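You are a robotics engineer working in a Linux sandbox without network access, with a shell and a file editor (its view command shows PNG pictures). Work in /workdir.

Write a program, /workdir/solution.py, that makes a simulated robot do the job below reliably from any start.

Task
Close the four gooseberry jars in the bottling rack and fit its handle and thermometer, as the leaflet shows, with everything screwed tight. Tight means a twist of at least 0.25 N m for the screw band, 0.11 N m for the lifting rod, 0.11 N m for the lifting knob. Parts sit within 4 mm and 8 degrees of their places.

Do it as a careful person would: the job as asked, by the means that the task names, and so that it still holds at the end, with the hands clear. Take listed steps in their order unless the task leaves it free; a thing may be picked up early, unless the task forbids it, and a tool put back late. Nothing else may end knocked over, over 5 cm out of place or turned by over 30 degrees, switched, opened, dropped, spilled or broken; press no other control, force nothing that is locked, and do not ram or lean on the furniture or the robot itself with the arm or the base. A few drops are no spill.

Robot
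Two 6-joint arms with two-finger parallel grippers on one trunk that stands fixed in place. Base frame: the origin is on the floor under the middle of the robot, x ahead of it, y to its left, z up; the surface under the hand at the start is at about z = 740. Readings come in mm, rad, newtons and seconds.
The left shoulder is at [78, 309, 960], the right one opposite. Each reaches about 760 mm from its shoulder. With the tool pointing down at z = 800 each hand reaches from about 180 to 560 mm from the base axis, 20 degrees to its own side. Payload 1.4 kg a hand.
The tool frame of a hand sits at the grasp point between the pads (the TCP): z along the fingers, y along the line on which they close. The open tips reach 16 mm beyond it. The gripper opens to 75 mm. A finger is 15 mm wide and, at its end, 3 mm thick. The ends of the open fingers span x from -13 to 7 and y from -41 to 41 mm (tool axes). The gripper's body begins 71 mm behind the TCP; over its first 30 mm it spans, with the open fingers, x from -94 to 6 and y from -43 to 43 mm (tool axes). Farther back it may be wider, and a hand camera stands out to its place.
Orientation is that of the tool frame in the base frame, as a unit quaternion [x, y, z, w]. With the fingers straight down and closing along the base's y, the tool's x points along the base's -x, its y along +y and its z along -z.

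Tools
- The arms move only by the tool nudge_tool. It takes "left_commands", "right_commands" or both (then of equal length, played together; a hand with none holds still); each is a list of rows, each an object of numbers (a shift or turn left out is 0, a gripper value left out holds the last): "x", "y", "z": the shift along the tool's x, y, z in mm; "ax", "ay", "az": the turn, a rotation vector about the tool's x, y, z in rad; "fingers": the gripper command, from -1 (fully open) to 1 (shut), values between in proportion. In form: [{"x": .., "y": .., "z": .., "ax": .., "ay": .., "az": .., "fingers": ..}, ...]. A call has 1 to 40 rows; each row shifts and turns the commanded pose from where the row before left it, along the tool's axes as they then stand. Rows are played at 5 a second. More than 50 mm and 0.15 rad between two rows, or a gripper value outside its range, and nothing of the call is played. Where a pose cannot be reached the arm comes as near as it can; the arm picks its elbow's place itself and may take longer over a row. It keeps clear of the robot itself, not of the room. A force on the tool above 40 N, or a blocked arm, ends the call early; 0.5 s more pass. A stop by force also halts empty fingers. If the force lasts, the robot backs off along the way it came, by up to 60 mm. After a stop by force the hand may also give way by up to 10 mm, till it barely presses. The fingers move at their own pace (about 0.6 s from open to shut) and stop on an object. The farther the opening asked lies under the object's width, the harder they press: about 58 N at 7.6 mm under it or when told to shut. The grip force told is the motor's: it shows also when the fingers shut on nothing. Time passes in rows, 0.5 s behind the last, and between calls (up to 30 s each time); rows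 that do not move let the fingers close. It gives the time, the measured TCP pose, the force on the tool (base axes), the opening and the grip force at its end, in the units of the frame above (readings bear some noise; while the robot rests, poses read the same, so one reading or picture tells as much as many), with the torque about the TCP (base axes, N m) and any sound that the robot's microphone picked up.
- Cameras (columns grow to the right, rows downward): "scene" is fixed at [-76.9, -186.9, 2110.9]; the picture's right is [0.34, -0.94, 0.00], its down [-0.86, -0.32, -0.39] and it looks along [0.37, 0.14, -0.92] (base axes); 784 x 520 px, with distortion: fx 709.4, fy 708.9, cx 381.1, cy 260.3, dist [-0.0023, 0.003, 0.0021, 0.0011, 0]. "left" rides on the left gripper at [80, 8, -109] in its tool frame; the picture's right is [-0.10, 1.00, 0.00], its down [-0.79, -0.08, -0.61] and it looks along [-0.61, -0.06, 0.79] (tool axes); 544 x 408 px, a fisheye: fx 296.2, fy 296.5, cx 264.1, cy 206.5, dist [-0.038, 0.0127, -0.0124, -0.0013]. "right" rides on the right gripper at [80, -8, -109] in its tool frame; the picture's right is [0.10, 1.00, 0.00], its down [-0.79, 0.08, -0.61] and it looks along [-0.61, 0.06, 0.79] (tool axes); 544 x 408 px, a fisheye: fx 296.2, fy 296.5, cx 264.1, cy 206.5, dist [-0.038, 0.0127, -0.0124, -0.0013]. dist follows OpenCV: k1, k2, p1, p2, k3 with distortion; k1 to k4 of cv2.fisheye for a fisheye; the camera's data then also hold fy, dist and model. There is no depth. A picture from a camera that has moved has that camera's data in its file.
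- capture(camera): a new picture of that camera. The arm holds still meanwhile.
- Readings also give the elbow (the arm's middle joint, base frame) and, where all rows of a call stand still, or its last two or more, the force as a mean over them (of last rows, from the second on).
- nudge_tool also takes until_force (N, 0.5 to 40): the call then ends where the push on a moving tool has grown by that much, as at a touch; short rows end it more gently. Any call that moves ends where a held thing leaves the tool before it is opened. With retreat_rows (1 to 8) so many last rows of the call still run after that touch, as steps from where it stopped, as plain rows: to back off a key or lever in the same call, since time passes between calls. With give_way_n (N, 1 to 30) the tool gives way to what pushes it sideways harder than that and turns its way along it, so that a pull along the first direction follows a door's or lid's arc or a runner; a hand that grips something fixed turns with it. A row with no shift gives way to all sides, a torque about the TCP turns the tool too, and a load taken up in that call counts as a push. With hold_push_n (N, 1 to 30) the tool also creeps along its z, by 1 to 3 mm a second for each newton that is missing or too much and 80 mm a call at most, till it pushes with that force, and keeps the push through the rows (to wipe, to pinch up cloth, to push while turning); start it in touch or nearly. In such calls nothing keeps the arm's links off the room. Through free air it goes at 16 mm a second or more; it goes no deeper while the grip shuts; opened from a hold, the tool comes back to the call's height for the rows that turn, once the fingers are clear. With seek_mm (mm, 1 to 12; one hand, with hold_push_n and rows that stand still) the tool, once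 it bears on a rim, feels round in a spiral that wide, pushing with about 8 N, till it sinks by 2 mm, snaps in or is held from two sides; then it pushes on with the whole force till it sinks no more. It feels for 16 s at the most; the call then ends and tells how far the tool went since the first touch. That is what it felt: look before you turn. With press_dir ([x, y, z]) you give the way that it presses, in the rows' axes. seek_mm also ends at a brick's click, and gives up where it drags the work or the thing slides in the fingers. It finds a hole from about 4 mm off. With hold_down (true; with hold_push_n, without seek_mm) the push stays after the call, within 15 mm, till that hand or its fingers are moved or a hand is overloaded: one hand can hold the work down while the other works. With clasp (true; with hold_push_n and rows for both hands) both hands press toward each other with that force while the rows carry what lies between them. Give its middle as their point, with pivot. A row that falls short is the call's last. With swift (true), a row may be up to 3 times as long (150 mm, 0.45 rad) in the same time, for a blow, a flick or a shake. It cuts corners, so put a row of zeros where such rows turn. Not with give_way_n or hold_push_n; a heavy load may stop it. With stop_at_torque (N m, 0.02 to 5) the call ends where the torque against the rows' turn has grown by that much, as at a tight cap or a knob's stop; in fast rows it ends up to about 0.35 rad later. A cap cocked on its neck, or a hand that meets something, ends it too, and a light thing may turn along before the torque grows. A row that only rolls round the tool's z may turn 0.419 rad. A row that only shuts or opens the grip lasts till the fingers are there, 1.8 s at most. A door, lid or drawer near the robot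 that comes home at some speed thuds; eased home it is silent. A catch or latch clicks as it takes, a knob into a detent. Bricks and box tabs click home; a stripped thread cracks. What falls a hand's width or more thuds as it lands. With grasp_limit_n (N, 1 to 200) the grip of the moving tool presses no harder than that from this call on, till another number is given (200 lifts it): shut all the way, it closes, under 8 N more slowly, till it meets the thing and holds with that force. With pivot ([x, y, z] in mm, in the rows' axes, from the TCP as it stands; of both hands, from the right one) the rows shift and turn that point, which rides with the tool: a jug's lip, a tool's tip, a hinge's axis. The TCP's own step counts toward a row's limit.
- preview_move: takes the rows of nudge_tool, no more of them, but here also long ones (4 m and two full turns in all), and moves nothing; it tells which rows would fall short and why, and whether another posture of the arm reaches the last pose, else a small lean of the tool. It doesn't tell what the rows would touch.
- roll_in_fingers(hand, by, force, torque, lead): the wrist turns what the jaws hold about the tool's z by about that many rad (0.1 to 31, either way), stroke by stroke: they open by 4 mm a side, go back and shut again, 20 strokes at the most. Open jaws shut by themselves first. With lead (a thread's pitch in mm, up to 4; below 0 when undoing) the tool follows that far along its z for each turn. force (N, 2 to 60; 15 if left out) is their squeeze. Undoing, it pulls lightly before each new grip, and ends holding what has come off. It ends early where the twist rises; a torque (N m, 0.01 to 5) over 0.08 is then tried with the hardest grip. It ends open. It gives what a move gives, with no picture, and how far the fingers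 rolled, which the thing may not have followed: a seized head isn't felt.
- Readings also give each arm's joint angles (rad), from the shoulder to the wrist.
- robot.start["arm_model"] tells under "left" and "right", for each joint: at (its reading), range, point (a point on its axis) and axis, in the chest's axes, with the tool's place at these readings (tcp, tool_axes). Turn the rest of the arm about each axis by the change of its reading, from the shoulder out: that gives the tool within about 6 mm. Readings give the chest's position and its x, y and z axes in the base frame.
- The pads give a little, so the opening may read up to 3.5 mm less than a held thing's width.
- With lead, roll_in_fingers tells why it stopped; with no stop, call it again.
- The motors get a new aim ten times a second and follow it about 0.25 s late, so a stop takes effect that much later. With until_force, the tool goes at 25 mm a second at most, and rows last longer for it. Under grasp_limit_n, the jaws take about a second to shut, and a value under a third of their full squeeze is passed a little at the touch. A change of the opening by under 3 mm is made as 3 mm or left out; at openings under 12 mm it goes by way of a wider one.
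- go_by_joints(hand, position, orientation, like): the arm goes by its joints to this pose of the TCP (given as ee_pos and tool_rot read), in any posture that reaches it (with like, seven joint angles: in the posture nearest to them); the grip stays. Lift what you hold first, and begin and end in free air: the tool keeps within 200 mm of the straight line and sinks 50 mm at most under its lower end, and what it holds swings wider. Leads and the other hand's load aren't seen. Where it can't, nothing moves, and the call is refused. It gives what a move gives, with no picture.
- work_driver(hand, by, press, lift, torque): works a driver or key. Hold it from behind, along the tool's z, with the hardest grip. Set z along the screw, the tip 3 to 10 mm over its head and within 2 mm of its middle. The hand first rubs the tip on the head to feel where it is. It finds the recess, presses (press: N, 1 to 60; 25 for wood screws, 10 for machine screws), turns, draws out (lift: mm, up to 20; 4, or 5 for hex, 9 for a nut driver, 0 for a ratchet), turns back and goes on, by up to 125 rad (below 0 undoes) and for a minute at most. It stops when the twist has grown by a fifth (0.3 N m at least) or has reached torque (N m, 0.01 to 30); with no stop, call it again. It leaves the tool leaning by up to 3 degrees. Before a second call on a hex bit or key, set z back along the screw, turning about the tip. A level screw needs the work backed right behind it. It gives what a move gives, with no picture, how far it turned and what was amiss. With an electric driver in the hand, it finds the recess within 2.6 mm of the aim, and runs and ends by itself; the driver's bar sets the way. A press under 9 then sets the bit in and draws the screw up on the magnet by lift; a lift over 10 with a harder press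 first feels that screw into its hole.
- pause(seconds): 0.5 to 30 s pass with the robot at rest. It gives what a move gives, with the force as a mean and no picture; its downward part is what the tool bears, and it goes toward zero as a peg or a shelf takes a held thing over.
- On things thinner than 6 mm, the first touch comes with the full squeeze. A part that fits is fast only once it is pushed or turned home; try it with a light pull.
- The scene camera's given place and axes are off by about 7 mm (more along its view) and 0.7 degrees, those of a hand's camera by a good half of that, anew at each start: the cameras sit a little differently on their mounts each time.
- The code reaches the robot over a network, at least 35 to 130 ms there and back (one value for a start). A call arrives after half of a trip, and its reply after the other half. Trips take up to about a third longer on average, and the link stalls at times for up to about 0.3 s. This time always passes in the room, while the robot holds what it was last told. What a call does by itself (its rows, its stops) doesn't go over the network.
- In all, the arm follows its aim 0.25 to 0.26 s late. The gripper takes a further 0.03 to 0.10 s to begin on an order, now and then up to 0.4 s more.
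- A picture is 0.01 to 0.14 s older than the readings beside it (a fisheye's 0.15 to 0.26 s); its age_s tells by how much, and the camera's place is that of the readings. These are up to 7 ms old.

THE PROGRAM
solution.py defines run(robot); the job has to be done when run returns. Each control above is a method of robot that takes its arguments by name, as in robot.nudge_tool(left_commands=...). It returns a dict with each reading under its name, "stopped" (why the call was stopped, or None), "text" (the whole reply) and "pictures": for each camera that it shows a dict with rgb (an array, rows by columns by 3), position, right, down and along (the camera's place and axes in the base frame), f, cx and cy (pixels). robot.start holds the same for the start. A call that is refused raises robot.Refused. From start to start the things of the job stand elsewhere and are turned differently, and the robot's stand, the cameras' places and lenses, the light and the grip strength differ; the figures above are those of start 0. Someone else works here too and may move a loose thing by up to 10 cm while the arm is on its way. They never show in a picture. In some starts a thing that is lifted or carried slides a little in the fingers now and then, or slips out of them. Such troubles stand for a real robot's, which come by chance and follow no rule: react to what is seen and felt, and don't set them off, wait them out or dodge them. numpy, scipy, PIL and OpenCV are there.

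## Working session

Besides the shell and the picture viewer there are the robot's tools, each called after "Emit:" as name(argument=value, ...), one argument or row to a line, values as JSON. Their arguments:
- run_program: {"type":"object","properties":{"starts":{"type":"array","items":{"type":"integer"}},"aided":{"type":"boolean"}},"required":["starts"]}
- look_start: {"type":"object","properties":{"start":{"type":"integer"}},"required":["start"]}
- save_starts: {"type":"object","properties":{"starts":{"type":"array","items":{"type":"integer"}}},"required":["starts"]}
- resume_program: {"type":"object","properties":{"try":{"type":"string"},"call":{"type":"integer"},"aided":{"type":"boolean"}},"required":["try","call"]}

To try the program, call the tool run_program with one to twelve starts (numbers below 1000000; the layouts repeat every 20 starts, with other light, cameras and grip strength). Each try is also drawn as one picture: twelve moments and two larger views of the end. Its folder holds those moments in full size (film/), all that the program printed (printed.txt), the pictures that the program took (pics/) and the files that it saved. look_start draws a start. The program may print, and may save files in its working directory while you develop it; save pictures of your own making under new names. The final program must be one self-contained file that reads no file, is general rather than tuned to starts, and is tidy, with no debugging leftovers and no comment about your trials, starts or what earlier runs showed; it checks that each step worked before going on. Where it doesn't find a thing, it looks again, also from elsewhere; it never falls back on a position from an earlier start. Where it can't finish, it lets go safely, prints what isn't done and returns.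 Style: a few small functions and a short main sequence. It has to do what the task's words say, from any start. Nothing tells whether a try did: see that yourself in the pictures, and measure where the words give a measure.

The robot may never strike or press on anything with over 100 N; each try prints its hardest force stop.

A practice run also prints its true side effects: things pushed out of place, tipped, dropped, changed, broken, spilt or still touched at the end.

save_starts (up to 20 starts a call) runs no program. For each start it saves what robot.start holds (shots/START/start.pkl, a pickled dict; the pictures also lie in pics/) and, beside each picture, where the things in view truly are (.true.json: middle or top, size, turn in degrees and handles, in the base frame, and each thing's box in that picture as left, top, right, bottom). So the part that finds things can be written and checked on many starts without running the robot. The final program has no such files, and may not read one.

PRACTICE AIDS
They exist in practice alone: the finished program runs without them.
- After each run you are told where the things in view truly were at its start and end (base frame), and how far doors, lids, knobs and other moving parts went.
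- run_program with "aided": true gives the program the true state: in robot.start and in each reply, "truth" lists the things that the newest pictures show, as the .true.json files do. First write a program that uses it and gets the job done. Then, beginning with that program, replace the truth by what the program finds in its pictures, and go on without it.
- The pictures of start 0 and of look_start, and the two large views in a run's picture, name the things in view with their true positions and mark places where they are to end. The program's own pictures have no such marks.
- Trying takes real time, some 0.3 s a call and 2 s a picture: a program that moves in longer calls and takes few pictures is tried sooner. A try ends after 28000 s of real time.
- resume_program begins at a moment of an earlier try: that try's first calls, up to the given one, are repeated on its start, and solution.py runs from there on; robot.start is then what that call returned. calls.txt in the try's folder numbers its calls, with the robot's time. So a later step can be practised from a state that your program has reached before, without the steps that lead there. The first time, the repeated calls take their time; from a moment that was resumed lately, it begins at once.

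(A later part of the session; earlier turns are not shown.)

```bash
cd /workdir; cat src/a_geo.py src/b_arm.py
```

```text
import copy
import functools
import itertools

import cv2
import numpy as np
from scipy.ndimage import maximum_filter
from scipy.optimize import least_squares
from scipy.spatial.transform import Rotation

TABLE = 740.0
UP = np.array([0.0, 0.0, 1.0])


class Trouble(Exception):
    """A step did not work."""


# ---------------------------------------------------------------- geometry

def unit(v):
    return v / (np.linalg.norm(v, axis=-1, keepdims=True) + 1e-12)


def turn(vector):
    """Rotation matrix of a rotation vector."""
    return cv2.Rodrigues(np.asarray(vector, float))[0]


def turn_of(matrix):
    """Rotation vector of a rotation matrix."""
    return Rotation.from_matrix(matrix[:3, :3]).as_rotvec()


def frame(place=(0, 0, 0), axes=np.eye(3)):
    """One pose or many, from places and axes."""
    pose = np.zeros(np.broadcast_shapes(np.shape(place)[:-1], np.shape(axes)[:-2]) + (4, 4))
    pose[..., :3, :3], pose[..., :3, 3], pose[..., 3, 3] = axes, place, 1
    return pose


def spin(degrees):
    return turn([0, 0, np.radians(degrees)])


def carry(pose, points):
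    return np.asarray(points, float) @ pose[:3, :3].T + pose[:3, 3]


def inverse(pose):
    return frame(-pose[:3, :3].T @ pose[:3, 3], pose[:3, :3].T)


def shifted(pose, by):
    return frame(pose[..., :3, 3] + by, pose[..., :3, :3])


def nudged(pose, step):
    """The pose shifted by step[:3] and turned about itself by step[3:], in base axes."""
    return frame(pose[:3, 3] + step[:3], turn(step[3:]) @ pose[:3, :3])


def gap(a, b):
    """The step that takes pose a to pose b."""
    return np.r_[b[:3, 3] - a[:3, 3], turn_of(b[:3, :3] @ a[:3, :3].T)]


def squared(axes):
    u, _, vt = np.linalg.svd(np.asarray(axes, float))
    return u @ vt


def heading(pose):
    return np.degrees(np.arctan2(pose[1, 0], pose[0, 0]))


def lean(pose):
    return np.degrees(np.arccos(np.clip(pose[2, 2], -1, 1)))


def wrapped(degrees, period=360):
    return (degrees + period / 2) % period - period / 2


def pointing(yaw, pitch=0.0):
    """Tool axes: fingers down, tipped forward by pitch, the whole turned by yaw (degrees)."""
    return spin(yaw) @ turn([0, -np.radians(pitch), 0]) @ np.diag([-1.0, 1.0, -1.0])


def compass(count, offset=0.0):
    """Level unit vectors all round."""
    angles = np.radians(offset) + np.arange(count) * 2 * np.pi / count
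    return np.c_[np.cos(angles), np.sin(angles), np.zeros(count)]


# ---------------------------------------------------------------- arms

JOINTS = [0, 1, 3, 4, 5, 6]
PLAY = np.radians([0.14, 0.02, 0.02, 0.02, 0.05, 0.02])
DRAG = np.array([1.5, 4, 2, 1.5, 1.5, 1.5]) * 1e-3
STILL = np.array([1.2, 1.5, 2.5, 4, 4, 4]) * 1e-3
ROW_KEYS = ("x", "y", "z", "ax", "ay", "az")
OPEN = 75.0

# A chain's errors: joint offsets, the camera's seat, the joints' give under weight, a shift of the whole.
ERROR_MEAN = np.r_[np.radians([0, -1.35, 0, 0, 0, 0]), np.zeros(6), np.radians([0.08, 0.09, 0.52, 0.62]), np.zeros(3)]
ERROR_SPREAD = np.r_[np.radians([0.6, 0.6, 0.6, 3, 2, 2.7]), [0.3] * 3, np.radians([0.22] * 3),
                     np.radians([0.02, 0.03, 0.06, 0.08]), [6.0] * 3]
TIPS = np.array([3.0, 0, 10])


def turns(axis, angles):
    """Rotation matrices about one axis."""
    cross = np.cross(np.eye(3), axis)
    angles = np.asarray(angles)[..., None, None]
    return np.eye(3) + np.sin(angles) * cross + (1 - np.cos(angles)) * (cross @ cross)


def angle_about(axis, a, b):
    return np.arctan2(np.cross(a, b) @ axis, (a * b).sum(-1) - (a @ axis) * (b @ axis))


def apply(matrices, vectors):
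    return (matrices @ vectors[..., None])[..., 0]


class Chain:
    """An arm's kinematics, as read and as they truly are."""

    def __init__(self, start, side):
        model, chest = start["arm_model"][side], np.array(start["chest position"])
        self.rest = np.array(model["at"])[JOINTS]
        self.low, self.high = np.array(model["range"])[JOINTS].T
        self.points = np.array(model["point"])[JOINTS] + chest
        self.axes = unit(np.array(model["axis"])[JOINTS])
        self.tool = frame(model["tcp"] + chest, squared(np.transpose(model["tool_axes"])))
        self.seat = self.mount = inverse(self.tool) @ camera_pose(start["pictures"][side])
        self.wrist = self.points[4] + self.axes[4] * ((self.points[5] - self.points[4]) @ self.axes[4])
        self.errors = ERROR_MEAN.copy()

    def links(self, angles):
        """Tool poses, and each joint's place and axis, for one or many postures."""
        axes, origin = np.eye(3), np.zeros(3)
        places, lines = [], []
        for j, (point, axis) in enumerate(zip(self.points, self.axes)):
            place = origin + axes @ point
            axes = axes @ turns(axis, angles[..., j] - self.rest[j])
            origin = place - axes @ point
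            places.append(origin + axes @ point)
            lines.append(axes @ axis)
        return frame(origin, axes) @ self.tool, np.stack(places, -2), np.stack(lines, -2)

    def solve(self, poses):
        """Joint angles for one or many tool poses, and how far they keep from their ends (below 0: out of reach)."""
        moved = poses @ inverse(self.tool)
        base, shoulder, elbow, hinge = self.points[:4]
        first, side, fifth, sixth = self.axes[[0, 1, 4, 5]]
        wrist = apply(moved[..., :3, :3], self.wrist) + moved[..., :3, 3]
        swing = angle_about(first, self.wrist - base, wrist - base)
        back = turns(first, -swing)
        wrist, axes = apply(back, wrist - base) + base, back @ moved[..., :3, :3]
        sway = np.arcsin(np.clip((axes @ sixth) @ side, -1, 1)) - np.arcsin(sixth @ side)
        sway = sway * np.sign(np.cross(fifth, sixth) @ side)
        pitch = angle_about(side, turns(fifth, sway) @ sixth, axes @ sixth)
        roll = angle_about(sixth, fifth, (turns(fifth, -sway) @ turns(side, -pitch) @ axes) @ fifth)
        span = wrist - turns(side, pitch) @ (self.wrist - hinge) - shoulder
        upper, fore = elbow - shoulder, hinge - elbow
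        cosine = ((span * span).sum(-1) - upper @ upper - fore @ fore) / (2 * np.sqrt((upper @ upper) * (fore @ fore)))
        bend = np.arccos(np.clip(cosine, -1, 1)) - angle_about(side, upper, fore)
        lift = angle_about(side, upper + turns(side, bend) @ fore, span)
        angles = self.rest + np.stack([swing, lift, bend, pitch - lift - bend, sway, roll], -1)
        angles = wrapped(angles - (self.low + self.high) / 2, 2 * np.pi) + (self.low + self.high) / 2
        room = np.minimum(angles - self.low, self.high - angles).min(-1)
        return angles, np.minimum(room, 5 * (0.985 - cosine))

    def twist(self, angles, errors):
        """How far the joints truly stand from their readings."""
        tool, places, lines = self.links(angles)
        centres = np.concatenate([(places[..., 1:3, :] + places[..., 2:4, :]) / 2, places[..., 4:, :],
                                  (tool @ [-40, 0, -110, 1])[..., None, :3]], -2)
        weights = np.array([15, 14, 4.5, 4, 8]) * 1e-3
        twist = np.zeros(angles.shape) + errors[:6]
        for j in range(1, 5):
            lever = weights[j - 1:] @ (centres[..., j - 1:, :] - places[..., j:j + 1, :])
            twist[..., j] += errors[11 + j] * (np.cross(UP, lever) * lines[..., j, :]).sum(-1)
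        return twist

    def shift(self, errors):
        """The readings are about right where the hand works, whatever the joints' offsets."""
        return errors[16:] + self.tool[:3, 3] - self.links(self.rest + self.twist(self.rest, errors))[0][:3, 3]

    def true_tool(self, angles, errors=None):
        errors = self.errors if errors is None else errors
        return shifted(self.links(angles + self.twist(angles, errors))[0], self.shift(errors))

    def true_mount(self, errors=None):
        return nudged(frame(TIPS), (self.errors if errors is None else errors)[6:12]) @ shifted(self.seat, -TIPS)

    def readings_for(self, poses):
        """The joint readings at which the tool truly has these poses, and the room left to the joints' ends."""
        angles = self.solve(shifted(poses, -self.shift(self.errors)))[0]
        angles = angles - self.twist(angles, self.errors)
        reached = np.abs(self.true_tool(angles) - poses)[..., :3, 3].max(-1) < 1
        return angles, np.where(reached, self.solve(self.links(angles)[0])[1], -1)


def line(start, end, step=30.0, swing=6.0):
    """Poses along a straight move, at most step mm and swing degrees apart."""
    whole = gap(start, end)
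    count = int(max(np.linalg.norm(whole[:3]) / step, np.degrees(np.linalg.norm(whole[3:])) / swing)) + 1
    return np.array([nudged(start, whole * (i + 1) / count) for i in range(count)])


def grip_command(width):
    return float(np.clip(1 - 2 * width / OPEN, -1, 1))


class Arm:
    """One arm, moved and read in true poses. Its aim leads the joints by their sag and their drag."""

    def __init__(self, robot, side):
        self.robot, self.side, self.chain = robot, side, Chain(robot.start, side)
        self.angles, self.slack, self.sag, self.way = self.chain.rest, np.zeros(6), np.zeros(6), np.zeros(6)
        self.load = self.hold = self.held = None
        self.note(robot.start)
        self.aim = self.read

    def note(self, reply):
        self.reply = reply
        self.width, self.force, self.torque, self.squeeze = (
            np.array(reply[f"{self.side}_{k}"]) for k in ("gripper_width", "contact_force", "ft_torque", "grasp_force"))
        self.note_pose(frame(reply[self.side + "_ee_pos"], Rotation.from_quat(reply[self.side + "_tool_rot"]).as_matrix()))

    def note_pose(self, read):
        self.read = read
        self.pass_by(self.chain.solve(read)[0])

    def pass_by(self, angles):
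        """Follow the play in the gears as the motors go to new angles."""
        self.slack = np.clip(self.slack - (angles - self.angles), -PLAY, PLAY)
        self.angles = angles

    @property
    def pose(self):
        return self.chain.true_tool(self.angles + self.slack)

    def send(self, rows, **options):
        """Play rows; where the robot has moved the aim itself, take the aim anew from the readings."""
        self.note(self.robot.nudge_tool(**{self.side + "_commands": rows}, **options))
        halted = bool(self.reply["stopped"]) or "out of reach" in self.reply["text"]
        if halted or {"hold_push_n", "give_way_n"} & set(options):
            self.aim = self.read
        return not halted

    def rows_to(self, goals):
        rows = []
        for goal in goals:
            for pose in line(self.aim, goal, 49, 8.4):
                step = inverse(self.aim) @ pose
                rows.append(dict(zip(ROW_KEYS, np.r_[step[:3, 3], turn_of(step)].tolist())))
                self.aim = pose
        return rows

    def follow_angles(self, postures, width=None, rest=0, **options):
        """Go through postures, a row each; False if the robot stopped short."""
        aims = []
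        for last, posture in zip([self.angles + self.slack, *postures], postures):
            self.way = np.where(np.abs(posture - last) > STILL, np.sign(posture - last), self.way)
            aims.append(posture + self.sag + self.way * (DRAG + PLAY))
        rows = self.rows_to(self.chain.links(np.array(aims))[0]) + [{"x": 0.0} for _ in range(rest)]
        if width is not None:
            rows[0]["fingers"] = grip_command(width)
        for angles in postures[:-1] if np.abs(postures[-1] - self.angles).max() > 0.1 else ():
            self.pass_by(angles)
        return all(self.send(rows[i:i + 40], **options) for i in range(0, len(rows), 40))

    def postures(self, poses):
        angles, room = self.chain.readings_for(np.asarray(poses))
        if room.min() < -0.02:
            raise Trouble(f"the {self.side} hand cannot reach {np.round(poses[-1][:3, 3])}")
        return angles

    def follow(self, poses, **options):
        return self.follow_angles(self.postures(poses), **options)

    def glide(self, pose, step=30.0, **options):
        """Move in a straight line."""
        return self.follow(line(self.pose, pose, step), **options)

    def swing_path(self, start, end):
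        """Postures from one to another, easing in and out."""
        poses = self.chain.links(np.linspace(start, end, 5))[0]
        steps = np.array([gap(a, b) for a, b in zip(poses, poses[1:])])
        count = int(max(np.linalg.norm(steps[:, :3], axis=1).sum() / 36, np.linalg.norm(steps[:, 3:], axis=1).sum() / 0.115)) + 2
        pace = np.minimum(np.minimum(np.arange(count) + 0.6, count - 0.4 - np.arange(count)), 1.5)
        return start + np.cumsum(pace)[:, None] / pace.sum() * (end - start)

    def swing(self, pose, **options):
        """Move by the joints."""
        return self.follow_angles(self.swing_path(self.angles, self.postures([pose])[0]), **options)

    def trim(self):
        """In free air: learn the sag from how far the joints trail their aim."""
        trail = self.chain.solve(self.aim)[0] - self.angles - self.slack - self.way * (DRAG + PLAY)
        self.sag = np.clip((self.sag + trail) / 2, -0.03, 0.03)

    def settle(self, pose, within=0.7, tries=5):
        """Correct the aim till the hand rests at a pose in free air; small errors of the wrist are left to the big joints."""
        for _ in range(tries):
            miss = gap(self.pose, pose)
            if np.linalg.norm(miss[:3]) < within and np.linalg.norm(miss[3:]) < 0.015:
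                break
            self.trim()
            now = self.angles + self.slack
            tool, places, lines = self.chain.links(now)
            sweep = np.cross(lines, tool[:3, 3] - places).T
            move = self.postures([pose])[0] - now
            spared = np.where(np.abs(move[3:]) < 0.006, move[3:], 0)
            self.follow_angles([now + move + np.r_[np.linalg.solve(sweep[:, :3], sweep[:, 3:] @ spared), -spared]], rest=1)

    def lower(self, poses):
        """Go through poses in free air and correct the aim at each: joints that are on the move follow best."""
        for pose in poses:
            self.trim()
            self.glide(pose, step=7, rest=1)
        self.trim()

    def shape(self, width=OPEN):
        """Points over the hand and what it holds."""
        return np.vstack([hand_shape(self.width), carry(self.held, self.load.kind.hull)]) if self.load else hand_shape(width)

    def grip(self, width, **options):
        """Set the fingers and wait for them."""
        self.send([{"fingers": grip_command(width)}, {"x": 0.0}], **options)

    def look(self):
        picture = self.robot.capture(camera=self.side)["pictures"][self.side]
        self.note_pose(camera_pose(picture) @ inverse(self.chain.mount))
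        view = View(picture, self.chain, self.angles + self.slack)
        hide_hand(view, self.width)
        return view
```

```bash
cd /workdir; cat src/c_view.py src/c_hand.py
```

```text
# ---------------------------------------------------------------- pictures

BRIGHT = np.array([1, 1, 1.0]) / 3
WARM = np.array([1, 0, -1.0]) / 2


def camera_pose(picture):
    return frame(picture["position"], squared(np.transpose([picture[k] for k in ("right", "down", "along")])))


class View:
    """A hand camera's picture with its lens, its pose and the pixels that the hand leaves free."""

    def __init__(self, picture, chain, angles):
        self.chain, self.angles, self.dist = chain, angles, picture["dist"]
        self.focal = np.array([picture["f"], picture["fy"]])
        self.centre = np.array([picture["cx"], picture["cy"]])
        self.rgb = cv2.GaussianBlur(np.float32(picture["rgb"]), (0, 0), 0.6)
        rows, columns = np.indices(self.rgb.shape[:2])
        self.free = np.uint8(np.hypot(columns - self.centre[0], rows - self.centre[1]) < 0.98 * self.focal[0])
        self.place()

    def place(self):
        """Take the pose from the arm's errors as they are known now."""
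        self.tool = self.chain.true_tool(self.angles)
        self.pose = self.tool @ self.chain.true_mount()

    @property
    def eye(self):
        return self.pose[:3, 3]

    def grain(self):
        return grain(self.rgb, 1) * self.free[..., None]

    def bend(self, angle):
        """The fisheye's factor on an angle."""
        return np.polyval([*self.dist[::-1], 1], angle * angle)

    def pixels(self, points):
        local = (np.asarray(points, float) - self.eye) @ self.pose[:3, :3]
        off = np.hypot(local[..., 0], local[..., 1]) + 1e-9
        angle = np.minimum(np.arctan2(off, local[..., 2]), 1.3)
        return local[..., :2] * (angle * self.bend(angle) / off)[..., None] * self.focal + self.centre

    def rays(self, pixels):
        flat = (np.asarray(pixels, float) - self.centre) / self.focal
        angle = seen = np.linalg.norm(flat, axis=-1, keepdims=True)
        for _ in range(8):
            angle = np.minimum(seen / self.bend(angle), 1.3)
        return np.concatenate([unit(flat) * np.sin(angle), np.cos(angle)], -1) @ self.pose[:3, :3].T

    def ground(self, pixels, height):
        rays = self.rays(pixels)
        return self.eye + rays * (height - self.eye[2]) / rays[..., 2:]

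    def shows(self, pixels):
        return sample(self.free, pixels, cv2.INTER_NEAREST) > 0

    def colours(self, pixels):
        return sample(self.rgb, pixels)


def sample(image, pixels, method=cv2.INTER_LINEAR):
    pixels = np.float32(pixels)
    flat = pixels.reshape(-1, 2)
    grid = np.resize(flat, (len(flat) // 1024 + 1, 1024, 2))
    values = cv2.remap(image, grid, None, method).reshape(-1, *image.shape[2:])
    return values[:len(flat)].reshape(pixels.shape[:-1] + image.shape[2:])


class Edges:
    """Points on a thing's visible edges, in its own frame.

    Each has the edge's direction, a direction that leads across it, and the change of colour that way
    (zeros where any change will do)."""

    def __init__(self, points, along, across, change):
        self.points = np.reshape(points, (-1, 3)).astype(float)
        self.along, self.across, self.change = (np.broadcast_to(a, self.points.shape) for a in (along, across, change))

    def fields(self):
        return self.points, self.along, self.across, self.change

    def __getitem__(self, chosen):
        return Edges(*(a[chosen] for a in self.fields()))

    def __add__(self, other):
        return Edges(*(np.vstack(pair) for pair in zip(self.fields(), other.fields())))

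    def drawn(self, view, pose):
        """Pixels and unit normals in a view."""
        pixels, along, across = view.pixels(carry(pose, [self.points, self.points + 0.3 * self.along,
                                                         self.points + 0.3 * self.across]))
        normals = unit((along - pixels)[:, ::-1] * [1, -1])
        return pixels, normals * np.where(((across - pixels) * normals).sum(1) < 0, -1, 1)[:, None]


def segment(start, end, across, change, count):
    shares = (np.arange(count)[:, None] + 0.5) / count
    return Edges(start + shares * (end - start), unit(end - start), across, change)


def step_sizes(steps, change):
    """How much of the expected change there is in some steps of colour."""
    return np.where(change.any(-1), np.einsum("...i,...i", steps, change), np.sqrt(np.einsum("...i,...i", steps, steps) / 3))


def steps_across(view, pixels, normals, change, reach):
    """For each edge point, the size of the colour step at half-pixel offsets along its normal."""
    offsets = np.arange(-reach - 1, reach + 1.01, 0.5)
    line = pixels[:, None] + offsets[:, None] * normals[:, None]
    sideways = (normals[:, ::-1] * [1, -1])[:, None]
    profile = sum(view.colours(line + k * sideways) for k in (-1, 0, 1)) / 3
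    sizes = step_sizes(profile[:, 2:] - profile[:, :-2], change[:, None])
    return offsets[1:-1], sizes * view.shows(line[:, 1:-1])


def find_edges(view, pose, edges, reach):
    """The edges that the view can show, where it has them, their normals and their strength."""
    pixels, normals = edges.drawn(view, pose)
    shown = view.shows(pixels)
    edges, pixels, normals = edges[shown], pixels[shown], normals[shown]
    offsets, sizes = steps_across(view, pixels, normals, edges.change, reach)
    left, middle, right = sizes[:, :-2], sizes[:, 1:-1], sizes[:, 2:]
    peaks = middle * ((middle >= left) & (middle >= right))
    best = np.argmax(np.sqrt(np.maximum(peaks, 0)) * np.exp(-0.5 * (offsets[1:-1] / reach) ** 2), 1)
    a, b, c, strength = (v[np.arange(len(best)), best] for v in (left, middle, right, peaks))
    offset = offsets[best + 1] + 0.5 * np.clip(0.5 * (a - c) / np.minimum(a - 2 * b + c, -1e-6), -1, 1)
    return edges, pixels + offset[:, None] * normals, normals, np.clip((strength - 1.5) / 4, 0, 1)


class Fit:
    """A pose fitted to edges, with the share of them that it meets and its information matrix."""

    def __init__(self, pose, share, count, information):
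        self.pose, self.share, self.count, self.information = pose, share, count, information


def fit_pose(views, pose, outline, spread, reaches=(6, 4, 3, 2, 2), pivot=(0, 0, 0)):
    """Move a pose till the outline lies on the views' edges; spread is its prior about the pivot (mm and degrees, base axes)."""
    prior = pose = pose @ frame(pivot)
    stiffness = 1 / (np.r_[spread[:3], np.radians(spread[3:])] + 1e-6) ** 2
    probes = np.diag([0.1, 0.1, 0.1, 0.002, 0.002, 0.002])
    back = inverse(frame(pivot))
    for reach in reaches:
        found = [(v, *find_edges(v, pose @ back, outline(carry(inverse(pose @ back), v.eye)), reach)) for v in views]
        trust = np.concatenate([f[4] for f in found])

        def misses(at):
            return np.concatenate([((v.pixels(carry(at @ back, e.points)) - px) * n).sum(1) for v, e, px, n, _ in found])

        miss = misses(pose)
        slope = np.array([(misses(nudged(pose, p)) - miss) / p.sum() for p in probes])
        for _ in range(3):
            weights = trust / (1 + (miss / (0.25 * reach + 0.1)) ** 2) ** 2
            information = (slope * weights) @ slope.T
            step = np.linalg.solve(information + np.diag(stiffness), stiffness * gap(pose, prior) - slope @ (weights * miss))
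            pose = nudged(pose, step)
            miss = misses(pose)
    met = trust * (np.abs(miss) < 0.8)
    return Fit(pose @ back, met.sum() / max(len(met), 1), met.sum(), information)


# ---------------------------------------------------------------- the hand's shape

# Slices of a finger: z, the x of its slanted edge, its thickness. Its straight edge is at x = 6.
FINGER = np.array([[15.5, -4.2, 2.6], [8, -11.5, 4], [0, -19, 5.4], [-11, -29, 7.4], [-20, -37.5, 11.3], [-30, -47, 15.5],
                   [-40, -60, 19.7], [-52, -92, 23], [-66, -94, 24]])


def finger_slices(width, side):
    """Corners of each slice of one finger, in the tool's frame."""
    return np.array([[[x, side * (width / 2 + y), z] for x in (6, back) for y in (0, thick)] for z, back, thick in FINGER])


def block(xs, ys, zs):
    return np.array(list(itertools.product(xs, ys, zs)), float)


def hand_shape(width):
    """Points over the fingers, the gripper's body, the camera and the wrist, in the tool's frame."""
    fingers = np.concatenate([finger_slices(width, side) for side in (-1, 1)]).reshape(-1, 2, 2, 3)
    between = [fingers[:, 0] + share * (fingers[:, 1] - fingers[:, 0]) for share in np.linspace(0, 1, 5)]
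    camera = block(*[(-15, 0, 15)] * 3) @ turn([0, -0.66, 0]).T + [80, 0, -109]
    return np.vstack([np.reshape(between, (-1, 3)), block(range(-94, 7, 20), range(-50, 51, 20), [-64]),
                      camera + [0, 8, 0], camera - [0, 8, 0], block([25, 45], [-10, 10], [-112]),
                      block([-90, -44, 0], [-42, 0, 42], [-90, -120, -160, -200, -240])])


def hand_points(poses, shape):
    return shape @ np.swapaxes(poses[..., :3, :3], -1, -2) + poses[..., None, :3, 3]


def hide(view, points, margin):
    """Take the hull of some points out of the view's free pixels."""
    hull = cv2.convexHull(np.int32(np.round(view.pixels(points))))
    cv2.fillConvexPoly(view.free, hull, 0)
    cv2.polylines(view.free, [hull], True, 0, 2 * margin)


def hide_hand(view, width):
    for side in (-1, 1):
        slices = carry(view.tool, finger_slices(width, side))
        for index in range(len(slices) - 1):
            hide(view, slices[index:index + 2].reshape(-1, 3), 3 + index // 2)
    for y in range(-50, 50, 20):
        hide(view, carry(view.tool, block([-94, 6], [y, y + 20], [-63, -80, -100, -130])), 6)


def finger_outline(eye):
    """The open fingers' silhouette."""
    corners = np.array([[6, 16, -31.6], [6, 7.4, -11], [6, 2.6, 15.5], [6, 0, 15.5], [-4.2, 0, 15.6], [-46, 0, -30]])
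    sides = [(0, 1, 0, 10), (0, 1, 0, 14), (0, 0, 1, 3), (0, -1, 0, 4), (0, -1, 0, 24)]
    edges = [segment(*(corners[i:i + 2] + [0, OPEN / 2, 0]) * mirror, np.multiply(side[:3], mirror), BRIGHT, side[3])
             for mirror in ([1, 1, 1], [1, -1, 1]) for i, side in enumerate(sides)]
    return sum(edges[1:], edges[0])


def seat_camera(chain, views):
    """Work out how the camera sits on the hand from where the fingers show in all its views."""
    view = copy.copy(views[0])
    view.rgb, view.pose, view.free = np.median([v.rgb for v in views], 0), chain.mount, np.ones_like(view.free)
    edges, shifts = finger_outline(None), block(*[range(-16, 17, 2)] * 3)
    moved, normals = view.pixels(edges.points + shifts[:, None]), edges.drawn(view, np.eye(4))[1]
    steps = step_sizes(view.colours(moved + 2 * normals) - view.colours(moved - 2 * normals), edges.change)
    start = frame(shifts[np.tanh(steps / 40).mean(1).argmax()])
    fit = fit_pose([view], start, finger_outline, [4, 4, 4, 0.3, 0.3, 0.3], (6, 4, 3, 2, 2), pivot=view.eye)
    if fit.share < 0.5:
        raise Trouble("a camera does not see its fingers")
    chain.seat = inverse(fit.pose) @ chain.mount
```

```bash
cd /workdir; cat src/d_rack.py src/e_parts.py
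```

```text
# ---------------------------------------------------------------- the rack

POCKETS = 47.25 * np.array([[1, -1, 0], [1, 1, 0], [-1, -1, 0], [-1, 1, 0]])
SLEEVE = np.array([75.4, 0, 0])
RIM = 27.9


def circle(centre, radius, change, count=32):
    out = compass(count)
    return Edges(centre + radius * out, np.cross(UP, out), out, change)


def hexagon(centre, apothem, change, count=6):
    out = np.repeat(compass(6, 30), count, 0)
    along = np.cross(UP, out)
    spots = np.tile(np.linspace(-0.42, 0.42, count), 6)[:, None] * apothem
    return Edges(centre + apothem * out + spots * along, along, out, change)


def facing(edges, eye):
    return (unit(eye - edges.points) * edges.across).sum(1)


def rack_outline(eye, filled=()):
    """The pockets' rims and the plate's sides, less what the pockets, the sleeve and jars in them hide."""
    out = np.repeat(compass(4), 20, 0)
    along = np.cross(UP, out)
    plate = Edges(out * [89.75, 87.75, 0] + np.tile(np.linspace(-62, 62, 20), 4)[:, None] * along + 6.3 * UP, along, out, WARM)
    edges = plate[facing(plate, eye) < 0]
    for index, pocket in enumerate(POCKETS):
        outer, inner = hexagon(pocket + RIM * UP, 30.15, -BRIGHT), hexagon(pocket + RIM * UP, 26.95, BRIGHT)
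        edges += outer[facing(outer, eye) > 0.15]
        if index not in filled:
            edges += inner[facing(inner, eye) < -0.15]
    sight = unit(eye - edges.points)
    heights = np.arange(9, 100, 3.0)
    passing = edges.points[:, None] + sight[:, None] * ((heights - edges.points[:, 2:]) / sight[:, 2:])[..., None]
    blocked = (np.linalg.norm((passing - SLEEVE)[..., :2], axis=2) < 12) & (heights < 52)
    for index, pocket in enumerate(POCKETS):
        inside = ((passing - pocket) @ compass(6, 30).T).max(2)
        blocked |= (inside < 32) & (heights < RIM) | (inside < 28) & (index in filled)
    return edges[~(blocked & (heights > edges.points[:, 2:] + 1.5)).any(1)]


def blueness(rgb):
    return (rgb[..., 2] - rgb[..., 0]) / (rgb[..., 2] + rgb[..., 0] + 20)


def table_grid(step, height, near=(450, 0), half=(300, 650)):
    x, y = np.meshgrid(*(np.arange(c - h, c + h + 1e-6, step) for c, h in zip(near[:2], half)), indexing="ij")
    return np.stack([x, y, np.full(x.shape, float(height))], -1)


def disc_mean(image, radius):
    kernel = np.float32(np.hypot(*np.ogrid[-int(radius):int(radius) + 1, -int(radius):int(radius) + 1]) <= radius)
    return cv2.filter2D(np.float32(image), -1, kernel / kernel.sum())


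def rack_guess(view):
    """The place on the table that is bluest against its surroundings, and how plainly."""
    grid = table_grid(4, TABLE + 14, (460, 0), (220, 400))
    pixels = view.pixels(grid)
    blue = blueness(view.colours(pixels))
    blue = np.minimum(np.where(view.shows(pixels), blue, np.median(blue[view.shows(pixels)])), 0.2)
    inner = disc_mean(blue, 22)
    score = inner - (disc_mean(blue, 34) * 34 ** 2 - disc_mean(blue, 27) * 27 ** 2) / (34 ** 2 - 27 ** 2)
    score += disc_mean(blue > 0.1, 22) / 4
    return score.max(), frame([*grid.reshape(-1, 3)[score.argmax(), :2], TABLE])


def edge_score(view, pose, edges, shifts, reach):
    """How well the edges are met when their picture is shifted by each of some pixel offsets."""
    pixels, normals = edges.drawn(view, pose)
    moved = pixels + shifts[:, None]
    steps = step_sizes(view.colours(moved + reach * normals) - view.colours(moved - reach * normals), edges.change)
    return (np.tanh(steps / 15) * view.shows(moved)).mean(1)


def spot_rack(view, guess, doubt, yaws=(0,), scales=(1,), outline=rack_outline):
    """The rack's pose as one view has it; the guess may be off by doubt pixels."""
    loose = [30, 30, 30, 6, 6, 6]
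    shifts = table_grid(2, 0, (0, 0), (doubt, doubt))[..., :2].reshape(-1, 2)
    trials = []
    for yaw in yaws:
        for scale in scales:
            pose = frame(view.eye + scale * (guess[:3, 3] - view.eye), spin(yaw) @ guess[:3, :3])
            scores = edge_score(view, pose, outline(carry(inverse(pose), view.eye)), shifts, 1.5)
            ray = view.rays(view.pixels(pose[:3, 3]) + shifts[scores.argmax()])
            swing = turn(np.cross(unit(pose[:3, 3] - view.eye), ray))
            trials.append((scores.max(), frame(view.eye + swing @ (pose[:3, 3] - view.eye), swing @ pose[:3, :3])))
    trials.sort(key=lambda trial: -trial[0])
    fits = [fit_pose([view], pose, outline, loose, (6, 5, 4, 3, 2, 2)) for _, pose in trials[:3]]
    return max(fits, key=lambda fit: fit.count)


# ---------------------------------------------------------------- calibration

class Sighting:
    """The rack's pose in a hand camera's frame, with the joint angles at the time."""

    def __init__(self, view, fit):
        self.angles, self.local = view.angles, inverse(view.pose) @ fit.pose
        noise = np.linalg.inv(fit.information * 4 + 1e-6 * np.eye(6)) + np.diag(np.r_[[0.3] * 3, np.radians([0.07] * 3)] ** 2)
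        self.whiten = np.linalg.cholesky(np.linalg.inv(noise)).T


def calibrate(sightings, rack):
    """Set the chains' errors so that all sightings (a list for each chain) show one level rack; returns its pose."""
    def unpack(x):
        return frame([x[0], x[1], TABLE], spin(x[2])), ERROR_MEAN + ERROR_SPREAD * x[3:].reshape(len(sightings), -1)

    def misses(x):
        rack, errors = unpack(x)
        result = [x[3:]]
        for (chain, seen), error in zip(sightings.items(), errors):
            racks = chain.true_tool(np.array([s.angles for s in seen]), error) @ chain.true_mount(error) @ [s.local for s in seen]
            steps = np.c_[racks[:, :3, 3] - rack[:3, 3], Rotation.from_matrix(racks[:, :3, :3] @ rack[:3, :3].T).as_rotvec()]
            steps = apply(np.array([s.whiten for s in seen]), steps)
            result.append((steps / (1 + (steps ** 2).sum(1, keepdims=True) / 15) ** 0.3).ravel())
        return np.concatenate(result)

    guess = np.r_[rack[:2, 3], heading(rack), np.ravel([(chain.errors - ERROR_MEAN) / ERROR_SPREAD for chain in sightings])]
    rack, errors = unpack(least_squares(misses, guess, ftol=1e-4, max_nfev=20).x)
    for chain, error in zip(sightings, errors):
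        chain.errors = error
    return rack


def aimed(arm, target, axes, distance, above=-16.0):
    """The tool pose with these axes whose camera sees a point at that distance, so many degrees off its middle."""
    mount = arm.chain.true_mount()
    sight = mount[:3, :3] @ [0, np.sin(np.radians(above)), np.cos(np.radians(above))]
    return frame(target - apply(axes, mount[:3, 3] + distance * sight), axes)


def bearing(arm, place):
    return np.degrees(np.arctan2(*(place[:2] - arm.chain.points[0, :2])[::-1]))


def rack_stations(arm, rack, floor):
    """Reachable poses over the floor height that see the rack from many sides, the most unlike ones first."""
    poses = []
    for tip, roll, sway, distance in itertools.product(range(-30, 41, 10), range(-100, 101, 20), (-20, 0, 20), range(220, 421, 40)):
        axes = spin(bearing(arm, rack[:3, 3])) @ turn(np.radians([sway, -tip, 0])) @ pointing(roll)
        poses.append(aimed(arm, rack[:3, 3] + 15 * UP, axes, distance, -20))
    poses = np.array(poses)
    angles, room = arm.chain.readings_for(poses)
    sight = rack[:3, 3] - (poses @ arm.chain.mount)[:, :3, 3]
    good = (room > 0.15) & (hand_points(poses, hand_shape(OPEN))[..., 2].min(1) > floor) & (unit(sight)[:, 2] < -0.7) & (poses[:, 0, 3] < 560)
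    poses, angles, cost = poses[good], angles[good], np.linalg.norm(sight[good], axis=1) / 150
    chosen = [np.argmin(cost + np.abs(angles[:, 5]) + np.abs(angles[:, 4] - np.pi / 2))]
    while len(chosen) < min(12, len(poses)):
        apart = np.linalg.norm((angles[:, None] - angles[chosen]) * [2, 1.5, 1.5, 1.5, 1.5, 0.7], axis=2).min(1)
        chosen.append(np.argmax(apart - 0.5 * cost))
    return poses[chosen]


def sight_rack(view, guess, *search):
    """A list with the view's sighting of the rack, if it has a good one."""
    fit = spot_rack(view, guess, *search)
    return [Sighting(view, fit)] if fit.share > 0.6 and fit.count > 60 else []


def first_sighting(views):
    """Find the rack in the views that show most of it."""
    for (_, guess), view in sorted(((rack_guess(view), view) for view in views), key=lambda pair: -pair[0][0]):
        for seen in sight_rack(view, guess, 30, range(-40, 41, 5), (0.96, 1.04)):
            return seen, view.pose @ seen.local
    raise Trouble("the rack is not to be seen")


def learn_arm(arm, views, sightings):
    """Work out the arm's errors from its views and from looks at the rack in many postures; returns the rack's pose."""
    seat_camera(arm.chain, views)
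    for view in views:
        view.place()
    first, rack = first_sighting(views)
    seen = sightings[arm.chain] = [first]
    rack = calibrate(sightings, rack)
    for pose in rack_stations(arm, rack, TABLE + 185):
        if len(seen) < 9 and arm.chain.readings_for(pose)[1] > 0.03 and arm.swing(pose, rest=2):
            views.append(arm.look())
            seen += sight_rack(views[-1], rack, 16 if len(seen) > 2 else 36, (0,) if len(seen) > 2 else (-4, 0, 4))
            rack = calibrate(sightings, rack)
    if len(seen) < 5:
        raise Trouble(f"the {arm.side} camera does not find the rack")
    for view in views:
        view.place()
        if not any(view.angles is s.angles for s in seen) and view.shows(view.pixels(carry(rack, POCKETS))).all():
            seen += sight_rack(view, rack, 8)
    return calibrate(sightings, rack)


# ---------------------------------------------------------------- the parts' shapes

ANY = np.zeros(3)
RED = np.array([1, -1, 0.0]) / 1.4


class Kind:
    """A part as a stack of cylinders (radius, bottom, top), with its tint against wood and other marked edges."""

    def __init__(self, name, stack, **traits):
        self.name, self.stack = name, np.array(stack, float)
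        self.tint, self.marks = ANY, None
        vars(self).update(traits, bulk=np.array(traits.get("bulk", stack), float))
        self.hull = np.vstack([radius * compass(12) + z * UP for radius, *ends in self.bulk for z in ends])
        self.size = len(self.outline(np.array([100, 0, 200])).points)

    def crosses(self, points, rays):
        """Whether rays from points run into the stack."""
        radius, bottom, top = self.stack.T[:, :, None]
        square, half = (rays[:, :2] ** 2).sum(1) + 1e-9, (points * rays)[:, :2].sum(1)
        root = half ** 2 - square * ((points[:, :2] ** 2).sum(1) - (radius - 0.1) ** 2)
        side = (-half + np.sqrt(np.maximum(root, 0)) * [[[-1]], [[1]]]) / square
        ends = (np.array([bottom + 0.1, top - 0.1]) - points[:, 2]) / (rays[:, 2] + 1e-9)
        return (np.minimum(side[1], ends.max(0)) > np.maximum(np.maximum(side[0], ends.min(0)), 0) + 1e-6).any(0)

    def outline(self, eye):
        """The edges that show from an eye (in the part's frame)."""
        rows = []
        for radius, bottom, top in self.stack:
            out = compass(int(radius * 1.6) + 8)
            rows += [np.hstack([radius * out + z * UP, np.cross(UP, out), out + up * UP]) for z, up in ((bottom, -1), (top, 1))]
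            graze = np.arccos(min(radius / (np.hypot(*eye[:2]) + 1e-9), 1))
            for angle in np.arctan2(eye[1], eye[0]) + np.array([-graze, graze]):
                out = np.array([np.cos(angle), np.sin(angle), 0])
                rows += [np.r_[radius * out + z * UP, UP, out] for z in np.arange(bottom + 2, top - 1, 4 / np.sin(graze + 0.01))]
        points, along, across = np.split(np.vstack(rows), 3, 1)
        sight = unit(eye - points)
        edges = Edges(points, along, across, -self.tint * ~self.crosses(points, -sight)[:, None])[~self.crosses(points, sight)]
        return edges + self.marks(eye) if self.marks else edges


def opening(radius, height, change, side=1):
    """Marks for a hole in a part's top (side 1) or bottom (side -1)."""
    edges = circle(height * UP, radius, change, int(radius * 1.6) + 8)
    return lambda eye: edges[:None if side * (eye[2] - height) > 15 else 0]


def flats(eye):
    """Marks for the jar's six sides."""
    edges = hexagon(0 * UP, 26, ANY) + hexagon(48 * UP, 26, ANY)
    edges = edges[facing(edges, eye) > 0]
    out = np.repeat(compass(6), 8, 0)
    corners = Edges(30 * out + np.tile(np.linspace(4, 44, 8), 6)[:, None] * UP, UP, np.cross(UP, out), ANY)
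    return edges + corners[(unit(eye * [1, 1, 0]) * out).sum(1) > -0.45]


def neck(eye):
    """Marks for the jar's neck."""
    aside = unit(np.cross(UP, eye))
    sides = [segment(21.7 * out + 55 * UP, 21.7 * out + 68 * UP, out, ANY, 4) for out in (aside, -aside)]
    return sum(sides, circle(68.5 * UP, 21.7, ANY, 44))


JAR = Kind("jar", [(22, 3, 47.5), (12.4, 47.5, 60.5)], tint=-RED, marks=neck, bulk=[(28, 0, 48), (21.7, 48, 73)],
           count=4, middle=30, leans=(0, 17, 84))
RING = Kind("ring", [(21.9, 0, 3.5)], tint=RED, marks=opening(16.7, 3.5, RED), count=4, middle=2, leans=(0,))
LID = Kind("lid", [(21.0, 7, 11), (11.8, 11, 22)], tint=-RED, bulk=[(12.5, 0, 7), (21.5, 7, 11), (12, 11, 22)],
           count=4, middle=12, leans=(0, 25))
BAND = Kind("band", [(25.5, 0, 19.5)], marks=opening(14.7, 20.5, BRIGHT), count=4, middle=15, leans=(0, 15))
THERMOMETER = Kind("thermometer", [(6.5, 0, 123), (8.5, 123, 143)], count=1, middle=133, leans=(0,))
ROD = Kind("rod", [(8, 0, 14), (6, 14, 87), (10, 87, 109), (3.8, 109, 121)], count=1, middle=112, leans=(0,))
KNOB = Kind("knob", [(10.5, 0, 16), (18.2, 16, 26)], marks=opening(4.2, 0, BRIGHT, -1),
            bulk=[(10.5, 0, 15), (18.4, 15, 26), (9, 26, 32)], count=1, middle=18, leans=(0, 180, 75))
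KINDS = (JAR, RING, LID, BAND, THERMOMETER, ROD, KNOB)

FLATS = Kind("flats", [(22, 3, 47.5)], marks=flats)
HOLDER = Kind("holder", [(17, 0, 31)], middle=15)
PUCK = Kind("puck", [(19.5, -12, 0), (16, 0, 4)], middle=0)
POCKET = Kind("pocket", [(33, 0, RIM)], middle=14)
TUBE = Kind("sleeve", [(10, 6, 50)], marks=opening(7, 50, BRIGHT), middle=50)
STUD = Kind("stud", [(8, 6, 17), (4, 17, 31)], middle=31)
```

```bash
cd /workdir; cat src/f_find.py src/g_plan.py
```

```text
# ---------------------------------------------------------------- finding the parts

def doubled(directions):
    x, y = np.moveaxis(directions, -1, 0)
    return np.stack([x * x - y * y, 2 * x * y], -1)


def grain(colours, sharpness=0):
    """The direction of the edges in a picture as a doubled angle, up to 1 in size."""
    slopes = np.stack([cv2.Sobel(np.log(colours + 20), -1, 1 - k, k) / 8 for k in (0, 1)], 3)
    angles = doubled(slopes).sum(2)
    size = np.linalg.norm(angles, axis=2) + 1e-9
    return angles * ((size / maximum_filter(size, 3)) ** sharpness / (size + 0.0015))[..., None]


def hues(view, pixels):
    """How much redder and how much bluer than the view's wood some pixels are."""
    wood = view.pixels(table_grid(20, TABLE, view.eye * [0, 1, 0] + [480, 0, 0], (150, 200)))
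    ratios = [np.log(view.colours(p) + 12) @ np.float32([[1, 0], [-1, -1], [0, 1]]) for p in (pixels, wood[view.shows(wood)])]
    return np.moveaxis(ratios[0] - np.median(ratios[1], 0), -1, 0) if len(ratios[1]) else np.zeros((2, *pixels.shape[:-1]))


def roundness(view, pixels):
    return grain(view.colours(pixels))


def greenness(view, pixels):
    red, blue = hues(view, pixels)
    return (np.clip((-red - 0.45 * blue - 0.08) / 0.15, 0, 1) * (red > -0.24))[..., None]


def redness(view, pixels):
    return np.clip(hues(view, pixels)[0] - 0.4, 0, 0.5)[..., None]


def places(views, cue, height, inner, outer):
    """Places at a height where the views agree on a cue between two radii, the plainest first."""
    grid = table_grid(2, TABLE + height, (470, 0), (270, 680))
    total, weight = 0, 0.3
    for view in views:
        pixels = view.pixels(grid)
        trust = cv2.erode(np.float32(view.shows(pixels)), None) * (300 / np.linalg.norm(grid - view.eye, axis=2)) ** 3
        total, weight = total + trust[..., None] * cue(view, pixels), weight + trust
    around = table_grid(2, 0, (0, 0), (outer, outer))[..., 1::-1]
    radius = np.linalg.norm(around, axis=2, keepdims=True)
    kernel = (radius >= inner) * (radius <= outer) / (radius + 4)
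    kernel = kernel / kernel.sum() * (doubled(unit(around)) if cue is roundness else 1)
    score = sum(cv2.filter2D(total[..., k] / weight, -1, kernel[..., k]) for k in range(total.shape[2]))
    peaks = (score == maximum_filter(score, outer + 1)) & (score > 0.01)
    return sorted(zip(score[peaks], grid[peaks]), key=lambda peak: -peak[0])[:60]


def tint_at(views, place):
    """How much redder and bluer a place is than what lies around it."""
    rings = [place + np.vstack([r * compass(24) for r in radii]) for radii in ((7, 13, 17, 19), (36, 46, 56))]
    return np.mean([hues(v, v.pixels(rings[0])).mean(1) - np.median(hues(v, v.pixels(rings[1])), 1) for v in views], 0)


def nearest_views(views, place, count):
    around = place + 25 * compass(6)
    showing = [view for view in views if view.shows(view.pixels(around)).sum() > 4]
    return sorted(showing, key=lambda view: np.linalg.norm(view.eye - place))[:count]


def slide(views, kind, pose, shifts=np.zeros((1, 3)), every=1):
    """How well the views show a part at a pose, for each of some shifts; a view may be 2 mm out."""
    total = 0
    for view in views:
        edges = kind.outline(carry(inverse(pose), view.eye))[::every]
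        middle = carry(pose, edges.points.mean(0))
        pitch = max(view.focal[0] / np.linalg.norm(middle - view.eye), 0.8)
        moves = (view.pixels(middle + shifts) - view.pixels(middle)) / pitch
        half = np.ceil(np.abs(moves).max(0)) + 2
        grid = table_grid(1, 0, (0, 0), half)[..., :2]
        pixels, normals = edges.drawn(view, pose)
        met = (sample(view.grain, pixels + pitch * grid[:, :, None]) * doubled(normals)).sum(3)
        scores = (met - 0.12 * view.shows(pixels)).sum(2) * every / kind.size
        total = total + sample(np.float32(maximum_filter(scores, 3)), (moves + half)[:, ::-1])
    return total / max(len(views), 1)


def attitudes(lean):
    """Ways to stand or lie with this lean."""
    return [turn(np.radians(lean) * axis) for axis in compass(1 if lean % 180 == 0 else 16 if 45 < lean < 135 else 6)]


def resting(kind, axes, place, level):
    """The part's pose with its blob over a place and its lowest point on a level."""
    pose = frame(place - axes @ (kind.middle * UP), axes)
    return shifted(pose, (level - carry(pose, kind.hull)[:, 2].min()) * UP)


SHIFTS = block(np.arange(-14, 15, 2), np.arange(-14, 15, 2), np.arange(-12, 17, 2))


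def best_match(views, kind, poses):
    """The best score and pose of a part near any of some poses."""
    trials = []
    for pose in poses:
        scores = slide(views, kind, pose, SHIFTS, 2) + np.zeros(len(SHIFTS))
        trials.append((scores.max(), shifted(pose, SHIFTS[scores.argmax()])))
    best = sorted(trials, key=lambda trial: -trial[0])[:4]
    poses = [fit_pose(views, pose, kind.outline, [4, 4, 4, 8, 8, 8], (5, 4, 3, 2), kind.middle * UP).pose for _, pose in best]
    return max(((np.max(slide(views, kind, pose)), pose) for pose in poses), key=lambda trial: trial[0])


def match(views, kind, place, leans):
    """The best score and pose of a part that rests on the table near a place."""
    return best_match(views, kind, [resting(kind, axes, place, TABLE + 8) for lean in leans for axes in attitudes(lean)])


class Thing:
    def __init__(self, kind, pose):
        self.kind, self.pose = kind, pose

    @property
    def place(self):
        return carry(self.pose, self.kind.middle * UP)

    @property
    def top(self):
        return carry(self.pose, self.kind.hull)[:, 2].max()

    def covers(self, points):
        """How far points are outside the part (below 0: inside)."""
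        local = carry(inverse(self.pose), points)[..., None, :]
        radius, bottom, top = self.kind.bulk.T
        out, over = np.hypot(local[..., 0], local[..., 1]) - radius, np.abs(local[..., 2] - (bottom + top) / 2) - (top - bottom) / 2
        return (np.hypot(np.maximum(out, 0), np.maximum(over, 0)) + np.minimum(np.maximum(out, over), 0)).min(-1)


LOW = (roundness, 24, 8, 28)
SEARCHES = {  # where to look, how many places to try, and the limits of the tint there
    RING: (LOW, 6, (0.05, -0.2), (1, 1)),
    LID: (LOW, 6, (-1, -0.12), (-0.07, 1)),
    BAND: (LOW, 7, (-0.1, -1), (1, 0.08)),
    JAR: ((greenness, 35, 0, 24), 6, (-1, -1), (0.15, 0.03)),
    THERMOMETER: ((redness, 143, 0, 10), 2, (-9, -9), (9, 9)),
    ROD: ((roundness, 118, 3, 12), 6, (-9, -9), (9, 9)),
    KNOB: (LOW, 10, (-0.08, -0.4), (0.3, 0.12))}


def find_things(views, rack, wanted, taken):
    """The wanted number of each kind, as far as the views show them away from the rack and from places taken."""
    maps, things = functools.cache(lambda cue: places(views, *cue)), []

    def vacant(place):
        near = [np.hypot(*(place - other.place)[:2]) < other.kind.bulk[:, 0].max() + 12 for other in things + taken]
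        return np.abs(carry(inverse(rack), place)[:2]).max() > 88 and not any(near)

    for kind, (cue, tries, low, high) in SEARCHES.items():
        trials = []
        for strength, place in maps(cue) if wanted[kind] else []:
            near = nearest_views(views, place, 8) if len(trials) < tries and vacant(place) else []
            if near and np.all((low < tint_at(near, place)) & (tint_at(near, place) < high)):
                score, pose = match(near[:6], kind, place, kind.leans)
                trials.append((score + strength / 2, pose))
        found = 0
        for _, pose in sorted(trials, key=lambda trial: -trial[0]):
            thing = Thing(kind, pose)
            if found < wanted[kind] and vacant(thing.place):
                things.append(thing)
                found += 1
        if kind is THERMOMETER:
            taken = taken + [Thing(HOLDER, thing.pose) for thing in things if thing.kind is kind]
    return things


# ---------------------------------------------------------------- grasps and free ways

PAD = (1, 0, 11)
BOARD = TABLE + 10


class Hold:
    """A way to grip a part: the point of its axis at a height comes to lie at a point of the tool (pad)."""

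    def __init__(self, height, width, force, opening, pitches=range(-20, 61, 5), pad=PAD, step=7.5):
        self.height, self.width, self.force, self.opening, self.pad = height, width, force, opening, np.array(pad, float)
        self.pitches, self.yaws = np.array(pitches), np.arange(0, 360, step)
        axes = np.array([[pointing(yaw, pitch) for yaw in self.yaws] for pitch in pitches])
        self.grasps = frame(height * UP - axes @ self.pad, axes)


STEEP = range(120, 201, 10)
ACROSS = Hold(2, 43.9, 9, 56, pad=(-2, 0, 7))
WALL = Hold(0.5, 5.4, 10, 22, pad=(3, -19.3, 15))
HOLDS = {  # the first one serves to fit the part
    JAR: [Hold(33, 51.7, 30, 72, step=60), Hold(60, 43.2, 200, 66, range(-60, 71, 10))],
    RING: [WALL],
    LID: [Hold(18.5, 23.5, 20, 37), Hold(1, 25, 20, 38, STEEP)],
    BAND: [Hold(15, 51, 25, 70), Hold(5, 51, 25, 70, STEEP)],
    THERMOMETER: [Hold(131, 16.5, 30, 34), Hold(85, 12.6, 30, 30, range(-90, 91, 10))],
    ROD: [Hold(96, 19.5, 30, 38), Hold(60, 11.6, 30, 30, range(-90, 91, 10))],
    KNOB: [Hold(18.5, 36.7, 25, 56), Hold(5, 20.7, 30, 38, range(100, 201, 10))]}


def clearance(poses, shape, things):
    """How far a shape (points in the tool's frame) keeps from things and from the boards in each pose, up to 40 mm."""
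    points = hand_points(poses, shape)
    gaps = np.minimum(points[..., 2] - np.where(shape[:, 2] > -5, TABLE - 6, BOARD), 40)
    for thing in things:
        hull = carry(thing.pose, thing.kind.hull)
        near = ((points > hull.min(0) - 40) & (points < hull.max(0) + 40)).all(-1)
        gaps[near] = np.minimum(gaps[near], thing.covers(points[near]))
    return (gaps - 3 * (shape[:, 2] < -30)).min(-1)


def strain(arm, poses, shape, things, rise=0, spare=12):
    """How awkward tool poses are: near the joints' ends, near things, or leaning; inf where they will not do."""
    angles, room = arm.chain.readings_for(poses)
    room = np.minimum(room, arm.chain.readings_for(shifted(poses, rise * UP))[1] + 0.02) if rise else room
    clear = np.zeros(room.shape)
    clear[room > 0.03] = clearance(poses[room > 0.03], shape, things)
    cost = (6 * np.maximum(0.4 - room, 0) + 3 * np.maximum(1 - clear / spare, 0) ** 2 + 2 * np.arccos(-poses[..., 2, 2].clip(-1, 1)) ** 2
            + 0.3 * angles[..., 5] ** 2 + 0.5 * (angles[..., 4] - np.pi / 2) ** 2)
    return np.where(clear > spare / 6, cost, np.inf)


def reachable(arm, pose):
    """The pose, drawn in toward the shoulder as far as it has to be."""
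    poses = shifted(pose, np.arange(0, 240, 3)[:, None] * unit((arm.chain.points[0] - pose[:3, 3]) * [1, 1, 0]))
    return poses[np.argmax(arm.chain.readings_for(poses)[1] > 0.03)]


def over(pose, height):
    """A tool pose drawn back upward, in the plane between its fingers, by one height or by many."""
    return shifted(pose, np.multiply.outer(height, unit(UP - pose[2, 1] * pose[:3, 1])))


def ways(arm, goal):
    """Lists of postures that lead to a goal: the direct one, then ever higher ones."""
    start, end = arm.pose, arm.postures([goal])[0]
    yield arm.swing_path(arm.angles, end)
    for level in np.arange(min(start[2, 3], goal[2, 3]) + 25, TABLE + 330, 25):
        first, last = (reachable(arm, over(pose, level - pose[2, 3])) if pose[2, 3] < level - 5 else pose for pose in (start, goal))
        rise, fall = arm.postures(line(start, first, 25)), arm.postures([last, *line(last, goal, 20)])
        yield np.vstack([rise, arm.swing_path(rise[-1], fall[0]), fall[1:]])


def travel(scene, arm, goal, width=None, **options):
    """Take the hand and what it holds to a pose, by the lowest way that keeps clear."""
    shape = np.vstack([hand_shape(arm.width), arm.shape(width or OPEN)])
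    things = [thing for thing in scene.things if thing is not arm.load]
    best = None
    for path in ways(arm, reachable(arm, goal)):
        steps = np.vstack([arm.angles, path])
        poses = arm.chain.true_tool(np.vstack([steps, (steps[1:] + steps[:-1]) / 2]))
        clear = clearance(poses, shape, things)
        needs = [clear[end] - 2 + 0.1 * np.linalg.norm(poses[:, :3, 3] - poses[end, :3, 3], axis=1) for end in (0, len(path))]
        lack = (np.minimum(np.minimum(*needs), 22) - clear).max()
        best = min(best or (np.inf,), (lack, path), key=lambda way: way[0])
        if lack < 0:
            break
    if not arm.follow_angles(best[1], width=width, **options):
        raise Trouble(f"the {arm.side} hand was stopped on its way")


class Leg:
    """An arm's best way to take a part from one pose to another in a hold."""

    def __init__(self, arm, hold, end, takes, puts):
        self.arm, self.hold, self.end = arm, hold, end
        costs = takes.min(1) + puts.min(1)
        self.cost, self.grasp = costs.min(), hold.grasps[costs.argmin(), takes[costs.argmin()].argmin()]


def strains(scene, arm, hold, pose, thing, rise):
    """The strain of each of a hold's grasps, with the part at a pose."""
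    return strain(arm, pose @ hold.grasps, hand_shape(hold.opening), scene.around(Thing(thing.kind, pose), thing), rise)


def direct_leg(scene, thing, pose, seat):
    hold, rise = HOLDS[thing.kind][0], seat.fitting.depth + 6
    return cheapest(Leg(arm, hold, seat.pose, strains(scene, arm, hold, pose, thing, 0.7 * rise),
                        strains(scene, arm, hold, seat.pose, thing, rise)) for arm in scene.arms)


def cheapest(legs):
    return min(legs, key=lambda leg: leg.cost)


def free_spots(scene, thing, near, half, step, spare):
    """Places on the table with that much room to all other things."""
    spots = table_grid(step, TABLE + 15, near, (half, half)).reshape(-1, 3)
    room = np.min([other.covers(spots) for other in scene.things if other is not thing], 0)
    return spots[(room > spare) & (spots[:, 0] > 270) & (spots[:, 0] < 580) & (np.abs(spots[:, 1]) < 480)] - 5 * UP


def relay_leg(scene, thing, seat):
    """A first leg to a place on the table from which the part can be taken on to its seat."""
    spots = sorted(free_spots(scene, thing, (420, 0), 480, 30, 55), key=lambda spot: np.linalg.norm(spot - thing.place))
    takes = {(arm, hold): strains(scene, arm, hold, thing.pose, thing, 15) for arm in scene.arms for hold in HOLDS[thing.kind]}
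    legs = []
    for end in frame(spots[::len(spots) // 16 + 1]):
        onward = direct_leg(scene, thing, end, seat).cost + np.linalg.norm(end[:3, 3] - thing.place) / 300
        legs += [Leg(arm, hold, end, costs + onward, strains(scene, arm, hold, end, thing, 25))
                 for (arm, hold), costs in takes.items() if costs.min() + onward < np.inf]
    return legs
```

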